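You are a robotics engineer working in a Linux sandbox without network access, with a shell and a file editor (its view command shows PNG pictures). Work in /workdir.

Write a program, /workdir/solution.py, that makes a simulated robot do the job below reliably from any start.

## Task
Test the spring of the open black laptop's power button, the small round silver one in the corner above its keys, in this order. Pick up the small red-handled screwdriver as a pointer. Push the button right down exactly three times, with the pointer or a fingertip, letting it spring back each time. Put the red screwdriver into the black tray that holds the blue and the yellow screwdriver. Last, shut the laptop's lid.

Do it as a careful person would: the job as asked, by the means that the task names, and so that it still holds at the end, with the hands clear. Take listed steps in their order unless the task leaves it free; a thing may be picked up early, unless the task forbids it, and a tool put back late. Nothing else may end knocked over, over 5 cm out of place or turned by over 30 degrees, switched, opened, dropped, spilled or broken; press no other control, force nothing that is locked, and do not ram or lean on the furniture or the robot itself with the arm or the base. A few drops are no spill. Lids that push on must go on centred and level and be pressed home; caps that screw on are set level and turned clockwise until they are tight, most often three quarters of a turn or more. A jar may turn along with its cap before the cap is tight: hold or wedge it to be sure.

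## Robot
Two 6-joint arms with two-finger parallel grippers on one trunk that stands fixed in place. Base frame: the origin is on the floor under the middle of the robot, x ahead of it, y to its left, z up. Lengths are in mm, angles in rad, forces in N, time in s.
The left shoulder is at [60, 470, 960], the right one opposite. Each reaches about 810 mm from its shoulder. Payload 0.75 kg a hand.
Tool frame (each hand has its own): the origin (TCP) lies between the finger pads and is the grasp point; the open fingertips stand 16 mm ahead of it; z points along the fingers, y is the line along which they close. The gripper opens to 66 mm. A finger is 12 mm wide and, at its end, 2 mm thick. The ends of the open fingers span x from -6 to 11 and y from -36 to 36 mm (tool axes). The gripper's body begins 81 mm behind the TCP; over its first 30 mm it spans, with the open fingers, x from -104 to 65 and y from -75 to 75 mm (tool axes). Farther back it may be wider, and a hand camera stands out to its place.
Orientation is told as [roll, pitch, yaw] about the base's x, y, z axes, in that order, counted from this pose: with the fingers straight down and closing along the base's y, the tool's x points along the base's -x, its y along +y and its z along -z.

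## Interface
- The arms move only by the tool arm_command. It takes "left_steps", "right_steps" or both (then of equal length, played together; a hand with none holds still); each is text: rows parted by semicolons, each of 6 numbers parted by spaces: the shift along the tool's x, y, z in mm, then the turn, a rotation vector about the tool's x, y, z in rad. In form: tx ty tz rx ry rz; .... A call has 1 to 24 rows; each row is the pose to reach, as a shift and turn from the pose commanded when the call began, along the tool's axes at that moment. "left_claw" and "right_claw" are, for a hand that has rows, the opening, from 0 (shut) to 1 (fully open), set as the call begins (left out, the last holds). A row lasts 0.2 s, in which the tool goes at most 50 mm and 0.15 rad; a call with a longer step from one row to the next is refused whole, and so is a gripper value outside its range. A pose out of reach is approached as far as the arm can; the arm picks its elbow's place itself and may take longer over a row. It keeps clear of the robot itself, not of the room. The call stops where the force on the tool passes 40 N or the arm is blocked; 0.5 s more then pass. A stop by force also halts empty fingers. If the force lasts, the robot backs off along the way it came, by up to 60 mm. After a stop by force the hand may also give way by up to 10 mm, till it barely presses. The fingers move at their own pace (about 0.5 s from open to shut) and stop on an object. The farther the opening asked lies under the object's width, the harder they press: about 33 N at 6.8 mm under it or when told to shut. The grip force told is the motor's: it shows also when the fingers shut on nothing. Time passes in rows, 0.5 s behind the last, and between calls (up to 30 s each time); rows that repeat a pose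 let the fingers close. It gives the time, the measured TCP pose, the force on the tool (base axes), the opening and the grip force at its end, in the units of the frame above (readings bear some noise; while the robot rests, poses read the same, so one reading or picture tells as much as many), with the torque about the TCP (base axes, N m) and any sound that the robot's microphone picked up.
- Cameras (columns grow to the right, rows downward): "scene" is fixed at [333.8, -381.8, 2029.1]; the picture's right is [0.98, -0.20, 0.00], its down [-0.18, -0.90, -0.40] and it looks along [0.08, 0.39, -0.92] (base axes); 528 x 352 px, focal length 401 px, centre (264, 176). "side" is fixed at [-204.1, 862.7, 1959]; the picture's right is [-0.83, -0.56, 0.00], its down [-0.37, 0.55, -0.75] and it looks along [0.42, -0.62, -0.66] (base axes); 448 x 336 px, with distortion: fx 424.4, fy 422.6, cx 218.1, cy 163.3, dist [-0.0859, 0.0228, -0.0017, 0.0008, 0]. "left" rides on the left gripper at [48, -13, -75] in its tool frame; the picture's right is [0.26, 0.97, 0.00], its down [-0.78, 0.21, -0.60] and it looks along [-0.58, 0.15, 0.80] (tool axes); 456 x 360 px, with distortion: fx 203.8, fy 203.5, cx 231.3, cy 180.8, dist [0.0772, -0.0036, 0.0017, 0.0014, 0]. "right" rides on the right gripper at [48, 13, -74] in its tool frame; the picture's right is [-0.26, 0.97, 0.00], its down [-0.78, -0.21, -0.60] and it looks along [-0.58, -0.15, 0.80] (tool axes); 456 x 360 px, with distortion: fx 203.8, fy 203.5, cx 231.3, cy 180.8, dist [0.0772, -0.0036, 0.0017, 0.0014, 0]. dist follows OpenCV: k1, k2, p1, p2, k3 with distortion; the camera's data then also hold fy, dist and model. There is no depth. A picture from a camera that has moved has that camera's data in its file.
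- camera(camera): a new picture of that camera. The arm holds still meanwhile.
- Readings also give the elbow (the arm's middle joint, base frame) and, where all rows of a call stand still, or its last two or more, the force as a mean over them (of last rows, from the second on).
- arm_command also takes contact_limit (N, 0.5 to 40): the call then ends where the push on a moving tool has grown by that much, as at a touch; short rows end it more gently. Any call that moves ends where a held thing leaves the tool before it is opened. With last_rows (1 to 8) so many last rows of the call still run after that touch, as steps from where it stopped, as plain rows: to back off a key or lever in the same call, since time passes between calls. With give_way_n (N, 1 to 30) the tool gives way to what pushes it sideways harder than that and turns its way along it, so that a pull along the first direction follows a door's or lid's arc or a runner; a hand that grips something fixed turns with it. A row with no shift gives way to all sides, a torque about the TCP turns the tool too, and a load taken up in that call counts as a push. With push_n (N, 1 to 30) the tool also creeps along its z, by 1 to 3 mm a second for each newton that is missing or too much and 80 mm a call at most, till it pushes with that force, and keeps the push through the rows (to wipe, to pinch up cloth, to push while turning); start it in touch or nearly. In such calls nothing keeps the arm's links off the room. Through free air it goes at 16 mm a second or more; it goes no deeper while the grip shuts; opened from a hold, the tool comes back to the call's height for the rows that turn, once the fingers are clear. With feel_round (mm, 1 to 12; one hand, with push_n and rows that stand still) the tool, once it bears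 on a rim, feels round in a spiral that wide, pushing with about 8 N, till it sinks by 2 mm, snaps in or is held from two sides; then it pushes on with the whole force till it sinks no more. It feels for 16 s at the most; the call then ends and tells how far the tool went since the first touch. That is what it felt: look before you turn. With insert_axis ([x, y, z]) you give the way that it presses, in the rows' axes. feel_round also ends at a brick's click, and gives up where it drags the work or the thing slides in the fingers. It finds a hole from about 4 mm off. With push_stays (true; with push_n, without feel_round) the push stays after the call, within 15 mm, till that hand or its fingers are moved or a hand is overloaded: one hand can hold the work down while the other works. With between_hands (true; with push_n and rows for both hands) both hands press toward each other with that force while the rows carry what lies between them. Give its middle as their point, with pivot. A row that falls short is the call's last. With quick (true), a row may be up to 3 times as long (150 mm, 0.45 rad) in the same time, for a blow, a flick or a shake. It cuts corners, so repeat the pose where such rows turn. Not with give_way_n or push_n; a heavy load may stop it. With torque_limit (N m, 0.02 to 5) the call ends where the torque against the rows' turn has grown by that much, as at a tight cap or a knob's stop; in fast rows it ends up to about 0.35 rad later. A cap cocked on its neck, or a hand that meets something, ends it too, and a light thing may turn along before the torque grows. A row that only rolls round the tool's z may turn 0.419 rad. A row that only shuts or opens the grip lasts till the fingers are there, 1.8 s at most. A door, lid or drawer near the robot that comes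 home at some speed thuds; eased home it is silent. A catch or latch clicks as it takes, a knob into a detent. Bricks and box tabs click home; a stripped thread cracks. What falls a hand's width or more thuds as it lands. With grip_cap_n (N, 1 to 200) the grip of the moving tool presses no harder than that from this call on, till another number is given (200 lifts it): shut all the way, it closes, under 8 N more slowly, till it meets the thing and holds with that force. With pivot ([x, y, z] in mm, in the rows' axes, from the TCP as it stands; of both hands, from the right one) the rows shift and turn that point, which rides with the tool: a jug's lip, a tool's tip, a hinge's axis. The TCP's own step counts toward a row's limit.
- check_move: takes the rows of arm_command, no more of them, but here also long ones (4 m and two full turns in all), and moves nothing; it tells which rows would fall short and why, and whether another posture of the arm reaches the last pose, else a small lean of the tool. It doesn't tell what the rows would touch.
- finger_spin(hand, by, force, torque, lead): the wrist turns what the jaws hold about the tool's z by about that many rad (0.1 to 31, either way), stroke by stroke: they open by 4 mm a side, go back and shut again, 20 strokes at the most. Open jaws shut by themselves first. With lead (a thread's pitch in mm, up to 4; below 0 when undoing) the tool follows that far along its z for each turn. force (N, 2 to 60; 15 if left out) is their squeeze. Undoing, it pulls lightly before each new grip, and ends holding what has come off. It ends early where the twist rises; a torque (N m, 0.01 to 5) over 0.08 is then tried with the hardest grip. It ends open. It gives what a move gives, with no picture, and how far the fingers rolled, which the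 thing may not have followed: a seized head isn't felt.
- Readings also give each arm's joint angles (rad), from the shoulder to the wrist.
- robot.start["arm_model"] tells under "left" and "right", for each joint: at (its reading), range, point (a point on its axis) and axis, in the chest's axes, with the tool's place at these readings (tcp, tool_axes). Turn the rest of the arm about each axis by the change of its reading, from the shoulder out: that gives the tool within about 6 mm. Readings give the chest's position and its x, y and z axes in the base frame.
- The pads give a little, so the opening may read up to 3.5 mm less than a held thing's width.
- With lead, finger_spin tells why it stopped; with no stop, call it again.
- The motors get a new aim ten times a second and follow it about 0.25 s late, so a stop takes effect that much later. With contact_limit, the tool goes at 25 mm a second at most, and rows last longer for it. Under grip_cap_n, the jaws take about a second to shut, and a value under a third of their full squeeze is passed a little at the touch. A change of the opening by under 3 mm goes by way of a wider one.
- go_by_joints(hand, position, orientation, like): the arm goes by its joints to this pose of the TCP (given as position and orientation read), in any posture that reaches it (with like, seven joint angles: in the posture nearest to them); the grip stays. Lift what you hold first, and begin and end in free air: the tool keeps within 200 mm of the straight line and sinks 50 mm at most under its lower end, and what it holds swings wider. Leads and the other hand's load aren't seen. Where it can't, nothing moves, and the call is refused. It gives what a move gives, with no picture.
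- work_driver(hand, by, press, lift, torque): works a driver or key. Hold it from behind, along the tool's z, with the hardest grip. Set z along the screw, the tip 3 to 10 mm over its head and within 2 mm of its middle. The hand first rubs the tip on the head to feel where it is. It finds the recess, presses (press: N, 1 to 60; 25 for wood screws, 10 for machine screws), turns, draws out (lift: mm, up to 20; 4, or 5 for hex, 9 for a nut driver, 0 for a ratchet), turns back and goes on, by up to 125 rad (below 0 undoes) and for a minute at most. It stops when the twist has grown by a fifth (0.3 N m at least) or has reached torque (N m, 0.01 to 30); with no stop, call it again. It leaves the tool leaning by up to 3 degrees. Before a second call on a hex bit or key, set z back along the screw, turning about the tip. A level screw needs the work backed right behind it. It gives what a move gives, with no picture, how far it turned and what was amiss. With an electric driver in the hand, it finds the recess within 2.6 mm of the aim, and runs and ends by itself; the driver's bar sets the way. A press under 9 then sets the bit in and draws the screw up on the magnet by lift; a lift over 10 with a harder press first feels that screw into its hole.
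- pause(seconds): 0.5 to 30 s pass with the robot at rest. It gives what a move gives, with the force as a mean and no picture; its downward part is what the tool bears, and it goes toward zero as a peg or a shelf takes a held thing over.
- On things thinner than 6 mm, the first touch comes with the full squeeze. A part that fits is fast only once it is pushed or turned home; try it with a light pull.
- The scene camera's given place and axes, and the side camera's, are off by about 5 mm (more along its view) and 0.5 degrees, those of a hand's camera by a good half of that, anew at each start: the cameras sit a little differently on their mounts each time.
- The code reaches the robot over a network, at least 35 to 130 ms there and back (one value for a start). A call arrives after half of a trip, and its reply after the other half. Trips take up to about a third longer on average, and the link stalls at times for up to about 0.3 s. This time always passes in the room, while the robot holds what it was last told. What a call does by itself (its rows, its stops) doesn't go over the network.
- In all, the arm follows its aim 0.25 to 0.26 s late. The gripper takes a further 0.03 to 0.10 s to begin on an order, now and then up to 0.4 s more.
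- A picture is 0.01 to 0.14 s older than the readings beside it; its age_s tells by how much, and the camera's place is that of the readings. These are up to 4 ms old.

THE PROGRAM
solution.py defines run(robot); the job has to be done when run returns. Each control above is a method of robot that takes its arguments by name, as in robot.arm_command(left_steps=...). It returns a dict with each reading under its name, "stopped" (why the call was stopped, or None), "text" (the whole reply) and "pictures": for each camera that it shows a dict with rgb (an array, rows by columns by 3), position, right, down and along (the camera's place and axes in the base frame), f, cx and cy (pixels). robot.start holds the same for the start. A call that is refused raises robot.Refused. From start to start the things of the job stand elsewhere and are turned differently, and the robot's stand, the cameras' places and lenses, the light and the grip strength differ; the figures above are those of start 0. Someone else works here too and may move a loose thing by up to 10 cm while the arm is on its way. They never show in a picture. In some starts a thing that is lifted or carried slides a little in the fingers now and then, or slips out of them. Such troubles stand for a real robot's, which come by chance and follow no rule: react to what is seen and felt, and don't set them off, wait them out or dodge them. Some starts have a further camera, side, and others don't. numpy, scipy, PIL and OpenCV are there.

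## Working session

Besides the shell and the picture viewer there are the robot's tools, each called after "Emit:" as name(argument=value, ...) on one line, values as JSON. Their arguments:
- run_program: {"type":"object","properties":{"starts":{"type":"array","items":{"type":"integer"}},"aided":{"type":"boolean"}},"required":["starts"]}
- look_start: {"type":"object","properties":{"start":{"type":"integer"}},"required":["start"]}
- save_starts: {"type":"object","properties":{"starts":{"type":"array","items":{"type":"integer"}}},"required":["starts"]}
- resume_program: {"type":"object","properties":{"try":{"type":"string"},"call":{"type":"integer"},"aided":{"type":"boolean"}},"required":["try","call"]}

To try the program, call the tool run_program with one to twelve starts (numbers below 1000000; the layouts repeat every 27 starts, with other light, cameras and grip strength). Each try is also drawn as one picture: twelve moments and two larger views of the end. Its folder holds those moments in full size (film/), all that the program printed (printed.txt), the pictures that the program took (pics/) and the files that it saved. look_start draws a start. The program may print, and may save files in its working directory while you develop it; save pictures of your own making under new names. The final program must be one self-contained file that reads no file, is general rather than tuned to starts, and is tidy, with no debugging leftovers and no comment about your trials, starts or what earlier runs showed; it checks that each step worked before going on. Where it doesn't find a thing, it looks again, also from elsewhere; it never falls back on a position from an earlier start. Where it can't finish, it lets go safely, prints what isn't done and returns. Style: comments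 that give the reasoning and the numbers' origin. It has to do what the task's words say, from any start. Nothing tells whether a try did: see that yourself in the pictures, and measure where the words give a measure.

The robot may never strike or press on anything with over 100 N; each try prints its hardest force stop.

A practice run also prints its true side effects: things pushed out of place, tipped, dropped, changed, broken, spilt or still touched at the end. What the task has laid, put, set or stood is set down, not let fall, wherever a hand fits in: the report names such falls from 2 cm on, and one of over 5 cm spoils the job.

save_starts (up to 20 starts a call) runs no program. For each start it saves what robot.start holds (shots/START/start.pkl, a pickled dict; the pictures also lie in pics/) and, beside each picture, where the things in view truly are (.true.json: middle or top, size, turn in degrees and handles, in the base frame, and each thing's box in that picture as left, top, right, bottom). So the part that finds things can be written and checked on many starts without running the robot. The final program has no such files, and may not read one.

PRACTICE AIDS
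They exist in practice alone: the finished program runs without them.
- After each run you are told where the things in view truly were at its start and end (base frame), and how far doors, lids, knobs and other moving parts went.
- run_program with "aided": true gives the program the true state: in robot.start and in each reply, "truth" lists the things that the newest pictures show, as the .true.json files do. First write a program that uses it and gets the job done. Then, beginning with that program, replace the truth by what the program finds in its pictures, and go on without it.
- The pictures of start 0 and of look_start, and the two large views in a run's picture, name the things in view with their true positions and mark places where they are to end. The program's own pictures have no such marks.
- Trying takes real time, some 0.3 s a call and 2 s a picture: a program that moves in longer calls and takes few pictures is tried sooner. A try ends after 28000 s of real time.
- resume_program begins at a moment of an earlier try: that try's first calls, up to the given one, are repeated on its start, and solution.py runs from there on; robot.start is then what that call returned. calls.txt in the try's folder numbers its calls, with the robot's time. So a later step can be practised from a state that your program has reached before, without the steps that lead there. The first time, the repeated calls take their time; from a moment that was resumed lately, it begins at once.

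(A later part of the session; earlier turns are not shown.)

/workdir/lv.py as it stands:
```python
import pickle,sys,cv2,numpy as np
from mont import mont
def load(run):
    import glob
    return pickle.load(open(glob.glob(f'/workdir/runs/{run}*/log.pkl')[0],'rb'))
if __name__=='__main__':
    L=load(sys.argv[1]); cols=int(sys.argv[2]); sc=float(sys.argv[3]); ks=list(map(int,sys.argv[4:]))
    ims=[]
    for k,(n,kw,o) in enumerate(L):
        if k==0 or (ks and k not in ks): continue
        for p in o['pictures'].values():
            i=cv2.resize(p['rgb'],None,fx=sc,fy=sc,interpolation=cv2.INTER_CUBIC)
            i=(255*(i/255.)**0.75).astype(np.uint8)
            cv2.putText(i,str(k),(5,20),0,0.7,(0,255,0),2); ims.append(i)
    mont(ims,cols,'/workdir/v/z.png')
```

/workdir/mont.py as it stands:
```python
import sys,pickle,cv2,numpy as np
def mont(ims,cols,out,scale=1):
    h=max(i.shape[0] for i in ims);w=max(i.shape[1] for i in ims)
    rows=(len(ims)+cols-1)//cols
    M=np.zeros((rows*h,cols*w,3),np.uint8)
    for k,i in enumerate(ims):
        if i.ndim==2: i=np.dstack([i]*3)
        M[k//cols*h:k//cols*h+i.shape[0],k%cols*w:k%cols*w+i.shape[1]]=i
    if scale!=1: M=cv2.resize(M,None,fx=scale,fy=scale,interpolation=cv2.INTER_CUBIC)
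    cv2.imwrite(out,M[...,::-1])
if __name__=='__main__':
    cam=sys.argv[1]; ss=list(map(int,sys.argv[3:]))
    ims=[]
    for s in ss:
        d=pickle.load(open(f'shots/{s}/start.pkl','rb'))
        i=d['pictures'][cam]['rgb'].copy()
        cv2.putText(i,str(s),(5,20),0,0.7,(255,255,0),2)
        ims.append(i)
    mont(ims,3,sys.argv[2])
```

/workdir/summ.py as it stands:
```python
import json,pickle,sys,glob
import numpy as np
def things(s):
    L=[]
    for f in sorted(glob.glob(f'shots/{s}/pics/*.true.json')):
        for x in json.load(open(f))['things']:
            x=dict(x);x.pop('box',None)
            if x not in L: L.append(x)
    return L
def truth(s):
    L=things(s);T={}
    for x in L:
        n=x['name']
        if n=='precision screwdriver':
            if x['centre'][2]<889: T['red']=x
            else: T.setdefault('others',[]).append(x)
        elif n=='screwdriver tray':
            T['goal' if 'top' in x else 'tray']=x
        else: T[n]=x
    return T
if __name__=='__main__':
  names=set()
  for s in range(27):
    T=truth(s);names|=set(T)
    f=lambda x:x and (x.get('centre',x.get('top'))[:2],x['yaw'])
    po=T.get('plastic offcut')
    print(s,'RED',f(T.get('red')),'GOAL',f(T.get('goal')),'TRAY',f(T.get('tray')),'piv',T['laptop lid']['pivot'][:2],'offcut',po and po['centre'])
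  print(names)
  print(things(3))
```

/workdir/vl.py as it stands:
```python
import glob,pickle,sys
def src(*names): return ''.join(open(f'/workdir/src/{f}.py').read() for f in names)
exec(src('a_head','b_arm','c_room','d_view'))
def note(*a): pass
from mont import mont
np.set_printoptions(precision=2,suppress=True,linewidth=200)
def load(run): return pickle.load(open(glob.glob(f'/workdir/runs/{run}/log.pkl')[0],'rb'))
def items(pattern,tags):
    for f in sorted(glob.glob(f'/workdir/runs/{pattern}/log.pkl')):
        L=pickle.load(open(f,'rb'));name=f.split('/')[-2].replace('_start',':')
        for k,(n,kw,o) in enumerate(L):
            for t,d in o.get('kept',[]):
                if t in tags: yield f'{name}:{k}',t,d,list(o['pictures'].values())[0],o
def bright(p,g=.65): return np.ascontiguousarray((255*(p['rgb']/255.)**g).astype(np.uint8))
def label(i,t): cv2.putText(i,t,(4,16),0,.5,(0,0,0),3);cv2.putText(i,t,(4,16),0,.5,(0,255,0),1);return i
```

```bash
cd /workdir && python mont.py scene v/a.png 0 1 2 3 4 5 6 7 8 && python lv.py 012_start5 4 0.9 && cat runs/012_start5/notes.txt | grep -v stroke | cut -c1-220
```

```text
[1] grip True (35.00 0 12 0) 12.32
[1] travel right 2 -32.86
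[3] grip True (35.00 0 12 0) 12.04
[3] homing 100 0.00 0.00 t=3 at [ 466.5 -357.7  995.4] err [-1.3  0.2  0.3] ang 0.3 qerr [ 2 -1 -1 -1  4 -1] bias [-1  0  1  0 -2  0] F [-16.5, -3.9, -4.3] gap 30.1
[5] grip True (35.00 0 12 0) 12.00
[5] homing 30 0.00 0.00 t=5 at [ 467.8 -343.9  927.7] err [-0.8 -0.5  1. ] ang 0.3 qerr [-1 -4  3  0 -1 -7] bias [-1  2  0  0 -1  3] F [2.6, 0.0, 7.4] gap 30.1
[7] grip True (35.00 0 12 0) 12.02
[7] homing 12 0.00 0.00 t=7 at [ 467.1 -338.9  909. ] err [-1.7  0.7 -0.1] ang 0.6 qerr [ 0 -1  3  2  3  9] bias [-1  2 -2 -1 -2  3] F [1.6, -0.1, 5.6] gap 30.1
[11] down t=12 at [ 467.5 -338.1  899.7] err [-1.4 -1.   2.4] ang 0.3 qerr [-3 -6 -2  0 11  4] bias [-1  4 -3 -1 -2  4] F [1.0, 0.3, 6.0] gap 29.9
[13] shut t=14 at [ 467.4 -338.3  899.5] err [-1.5 -1.2  2.2] ang 0.4 qerr [-3 -6 -2  0 11  2] bias [-1  4 -3 -1 -2  4] F [0.7, -0.1, 4.4] gap 12.0
[15] pointer (55 30 -30 9.81)
[15] travel right 3 5.40
[19] approach 55 t=28 at [ 443.4 -110.4  972. ] err [ 0.4 -2.8 -2.3] ang 0.7 qerr [ -1  -2   5   2 -10  -2] bias [ 1  5 -8 -4  5  9] F [-12.2, -10.1, 1.8] gap 12.0
[21] approach 20 t=29 at [458.3 -83.6 958.5] err [-0.5 -1.9 -2.3] ang 0.6 qerr [ 0 -1  4 -1 -7  7] bias [  1   6 -10  -4   7   6] F [-10.7, -9.9, 3.3] gap 12.0
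[23] approach 0 t=31 at [467.4 -68.  950.7] err [-0.4 -1.1 -1.1] ang 0.4 qerr [ -3   1  -2 -29   3  29] bias [ 2  5 -9  8  6 -5] F [-12.3, -11.6, 2.4] gap 12.0
[27]    !! None ['heard: click']
[28] pressed 1 t=35 at [469.  -66.4 944.5] err [1.2 0.5 1.7] ang 0.5 qerr [ -3   0 -14 -72  -2  70] bias [ 2  5 -9  8  6 -5] F [-6.4, -7.3, 7.3] gap 12.0
[30]    !! None ['heard: click']
[31] lifted 2 t=38 at [469.  -65.7 955.9] err [1.2 1.2 3.1] ang 0.7 qerr [  1   0  -8 -11  -6   3] bias [ 2  5 -9  8  6 -5] F [6.3, 5.3, -8.7] gap 12.0
[37]    !! None ['heard: click']
[38] pressed 3 t=49 at [469.4 -64.9 944.3] err [1.6 2.  1.5] ang 0.5 qerr [  1   4 -18 -62  -8  58] bias [ 2  5 -9  8  6 -5] F [-3.2, -3.1, 8.5] gap 12.0
[41] lifted 3 t=52 at [468.9 -65.4 952.8] err [ 1.1  1.5 -0. ] ang 0.6 qerr [  1   7 -11 -20  -1  12] bias [ 2  5 -9  8  6 -5] F [6.8, 6.4, -8.0] gap 12.0
[42] travel right 4 -30.01
[47] tray 50 t=67 at [ 438.  -253.7  955.1] err [ 0.3 -0.3  1.5] ang 0.2 qerr [ 0  1 -6 -6  5  5] bias [ 0  4 -8  2  2  1] F [2.2, 1.4, 6.8] gap 12.0
[49] tray 18 t=69 at [ 436.9 -252.8  922.8] err [-0.8  0.6  1.2] ang 0.2 qerr [ 0 -2 -1  3  3 -2] bias [ 0  5 -7  1  0  2] F [2.1, 1.1, 7.1] gap 12.0
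[54] down t=74 at [ 437.  -252.1  904.9] err [-0.7  1.3  1.3] ang 0.5 qerr [ 0  2 -9  6 13 -3] bias [ 0  7 -7  1 -1  3] F [-12.2, -4.9, 9.4] gap 12.0
[60] travel right 2 -6.46
[61] travel left 2 -21.19
[65] behind t=96 at [ 535.8  181.2 1092. ] err [-0.6  0.3 -1.8] ang 0.6 qerr [-1  1  0 10  0 -7] bias [ 1  1 -4 -9  2  2] F [-19.9, 5.8, -4.7] gap 0.0
[80] closed t=133 at [403.3 168.5 927.8] err [ 0.8  0.3 -4.5] ang 1.7 qerr [  4  20 -16   6  19 -19] bias [ 1  1 -4 -9  2  2] F [-16.5, 10.1, 15.2] gap 0.0
[83] travel left 2 -77.95
```

View /workdir/v/a.png

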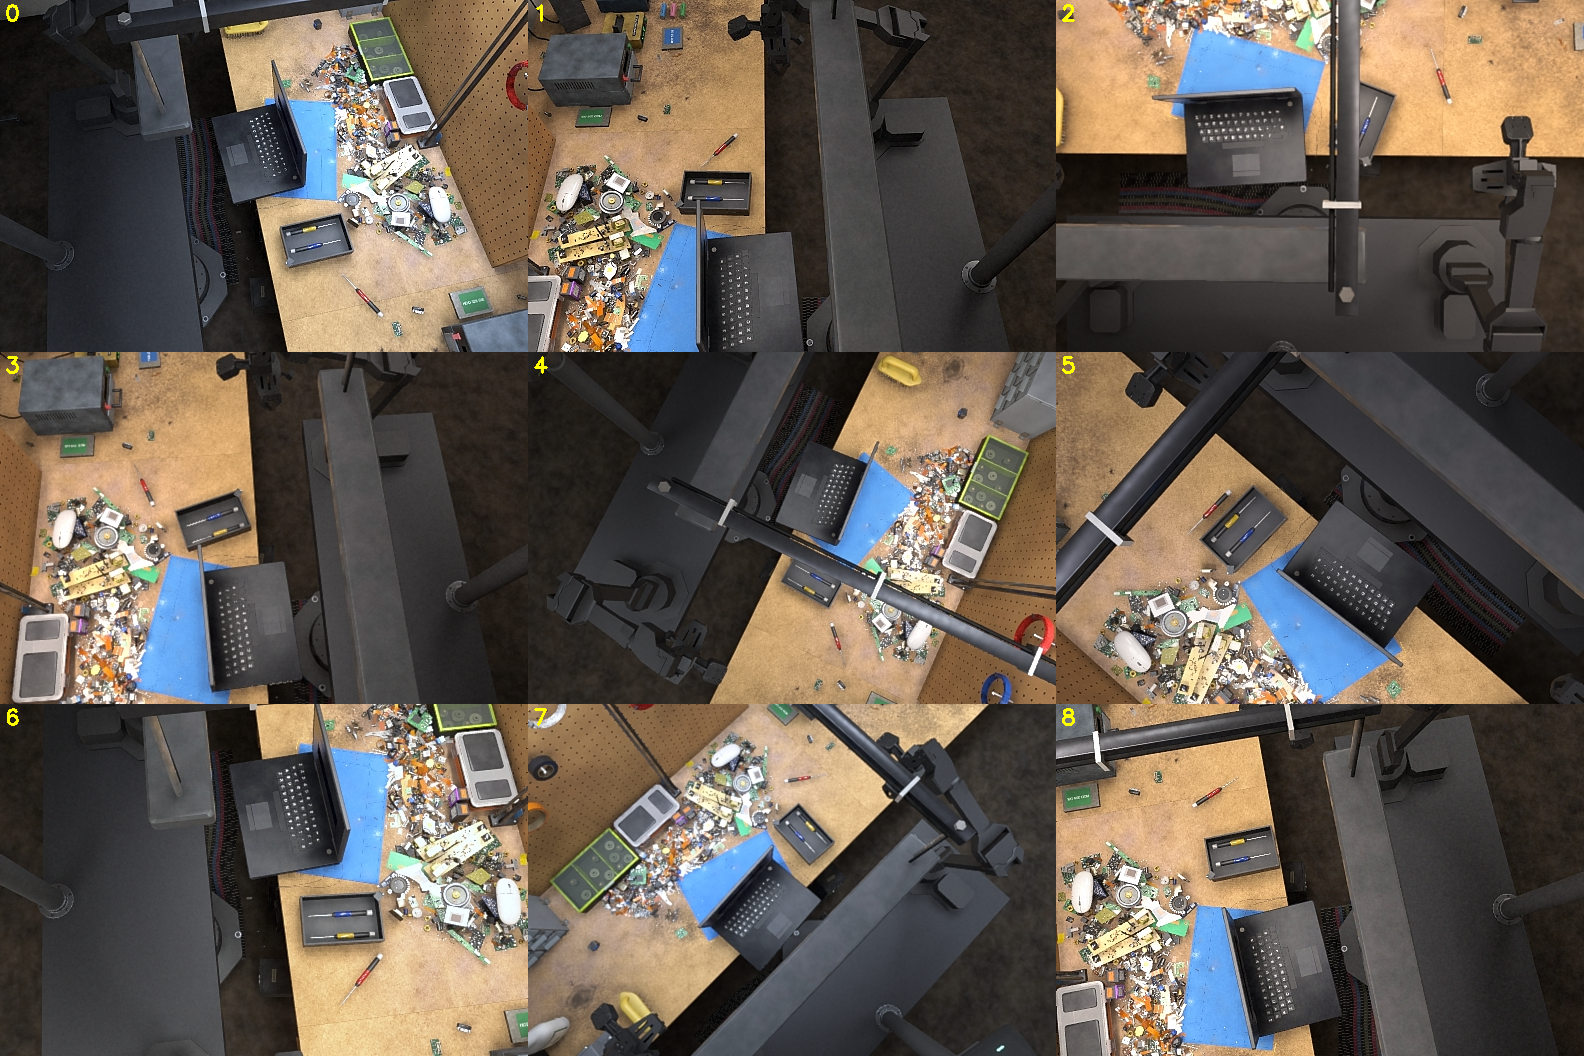

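View /workdir/v/z.png

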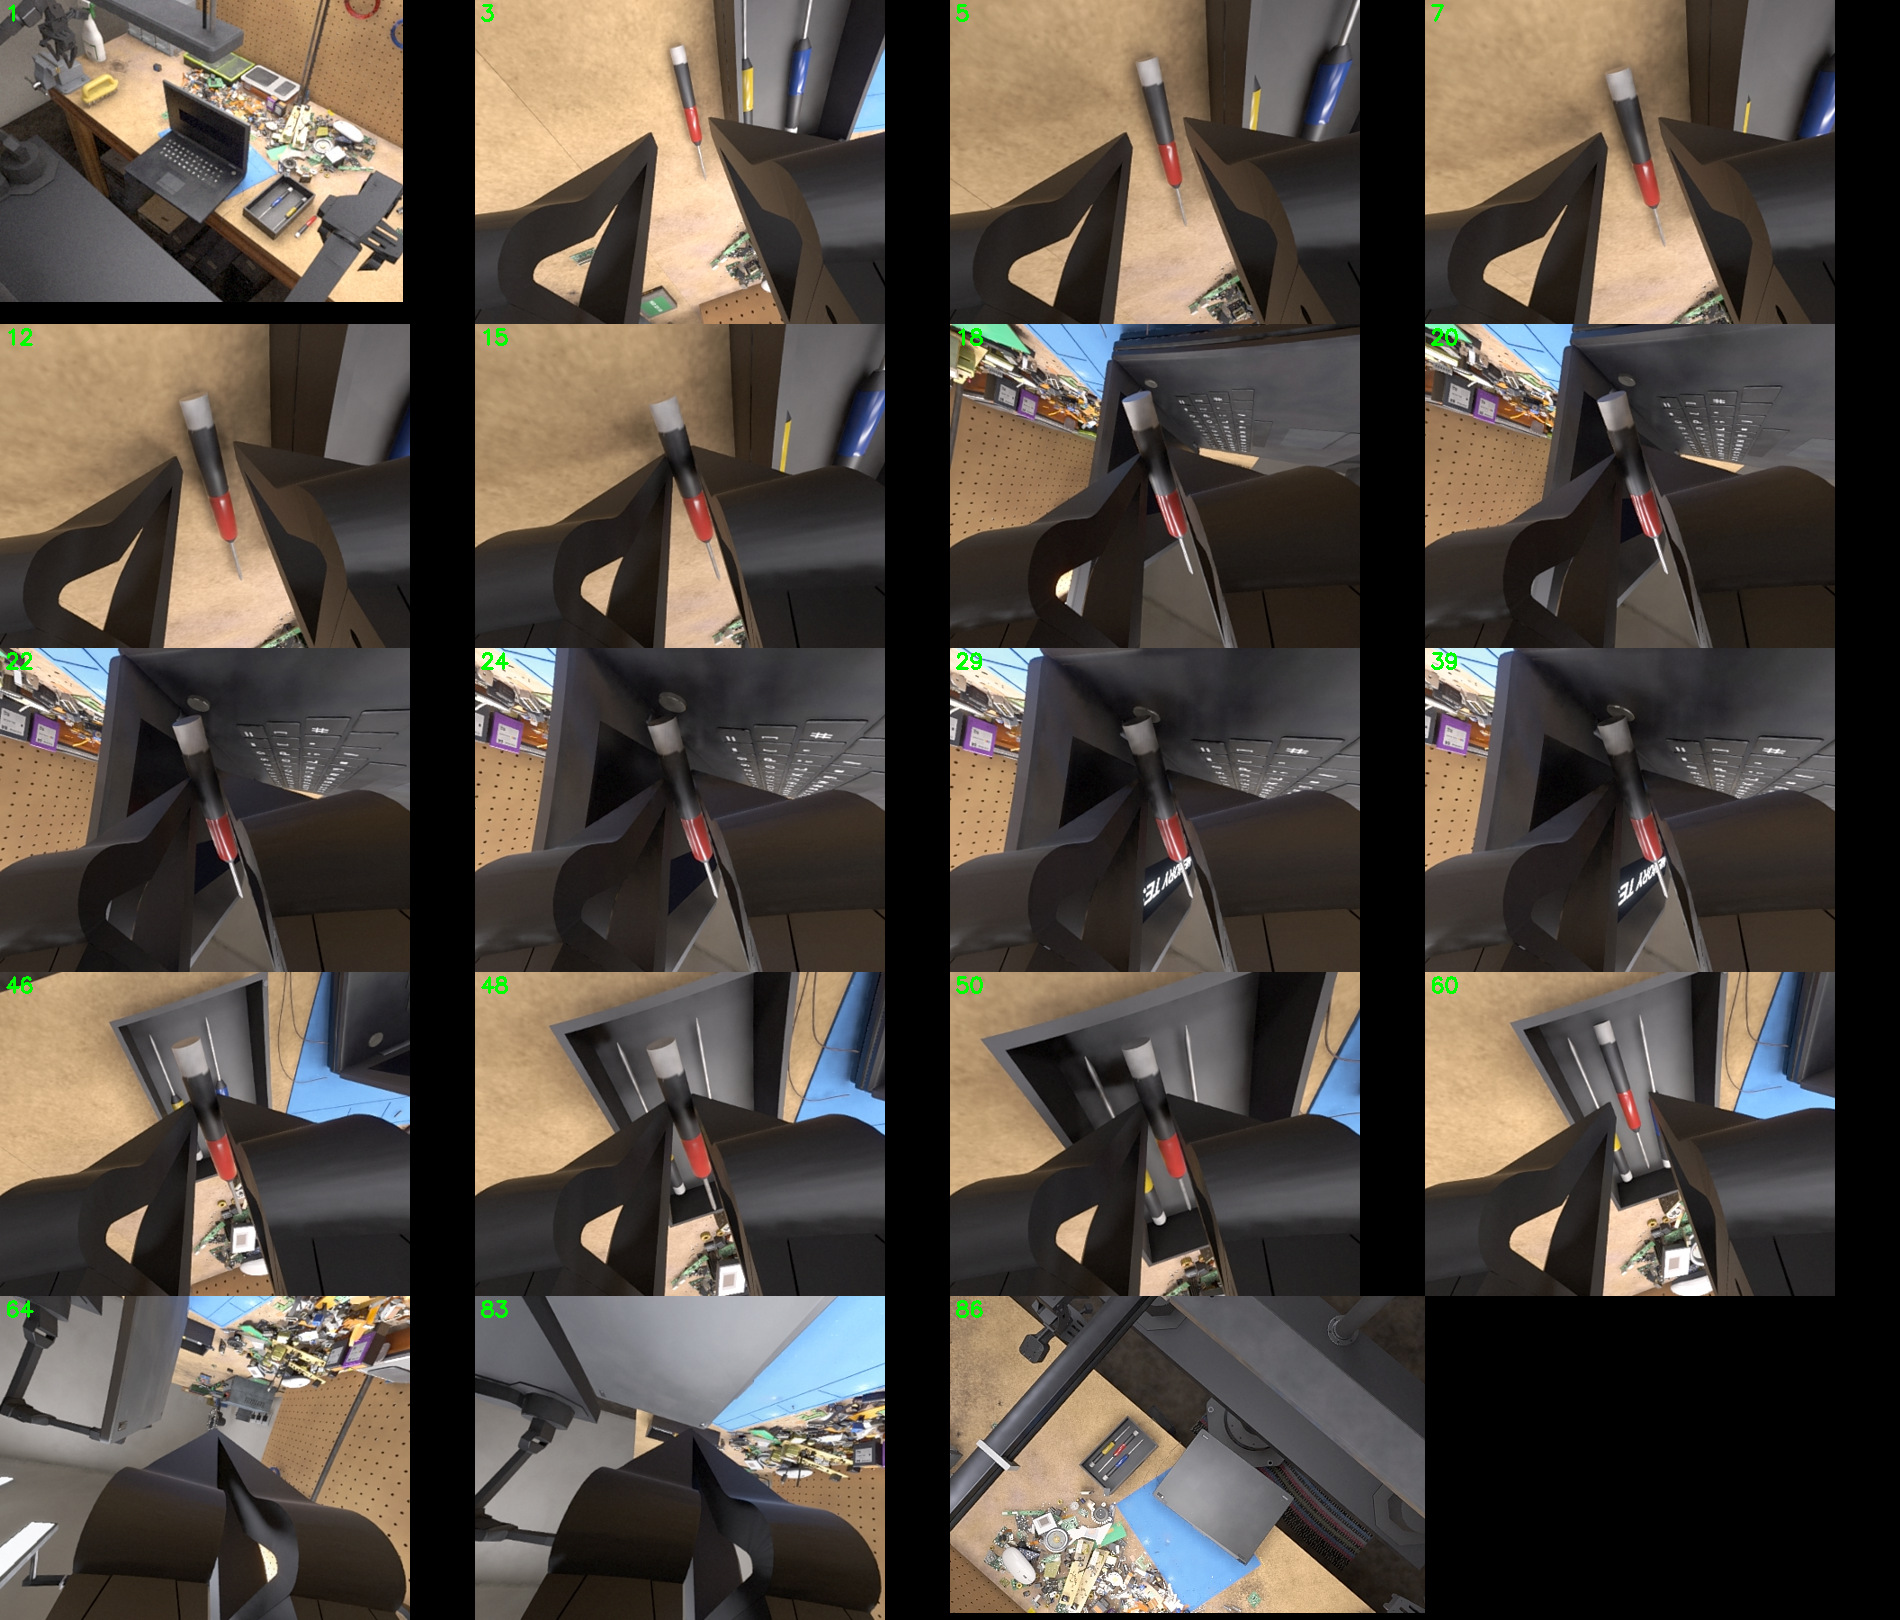

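```bash
cd /workdir && cat > t1.py <<'E'
from vl import *
ims=[]
for name,t,d,p,o in items('012*',['held']):
    ims.append(label(cv2.resize(bright(p)[50:310,170:330],None,fx=3,fy=3,interpolation=cv2.INTER_CUBIC),name))
last={}
for name,t,d,p,o in items('012*',['laptop']): last[name.split(':')[1]]=(name,p)
mont(ims[:8],4,'v/a.png')
ims=[label(cv2.resize(bright(p,.55)[0:190,140:420],None,fx=2.3,fy=2.3,interpolation=cv2.INTER_CUBIC),name) for name,p in last.values()]
mont(ims,3,'v/b.png')
E
python t1.py; python -c "
from summ import *
T=truth(5)
for k in ('red','others','tray','goal'): print(T[k])
print([ (k,T[k]) for k in T if 'laptop' in k or 'button' in k])
"
```

```text
{'name': 'precision screwdriver', 'centre': [511.0, -337.0, 887.0], 'size': [13.0, 154.0, 13.0], 'yaw': 87.0, 'tilt': 0, 'foot_top_z': [880.0, 893.0]}
[{'name': 'precision screwdriver', 'centre': [480.0, -279.0, 891.0], 'size': [13.0, 154.0, 13.0], 'yaw': -93.0, 'tilt': 0, 'foot_top_z': [884.0, 897.0]}, {'name': 'precision screwdriver', 'centre': [483.0, -227.0, 891.0], 'size': [13.0, 154.0, 13.0], 'yaw': -93.0, 'tilt': 0, 'foot_top_z': [884.0, 897.0]}]
{'name': 'screwdriver tray', 'centre': [482.0, -241.0, 900.0], 'size': [116.0, 186.0, 40.0], 'yaw': -93.0, 'tilt': 0, 'foot_top_z': [880.0, 919.0]}
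{'name': 'screwdriver tray', 'top': [482.0, -241.0, 884.0], 'size': [104.0, 174.0], 'yaw': -90.0}
[('laptop lid', {'name': 'laptop lid', 'centre': [483.0, 50.0, 1017.0], 'handles': [[475.0, 49.0, 1127.0]], 'moves': 'turns', 'axis': [-0.06, 1.0, 0.0], 'pivot': [490.0, 50.0, 910.0], 'now': 85.3, 'shut_open': [0.0, 120.0]})]
```

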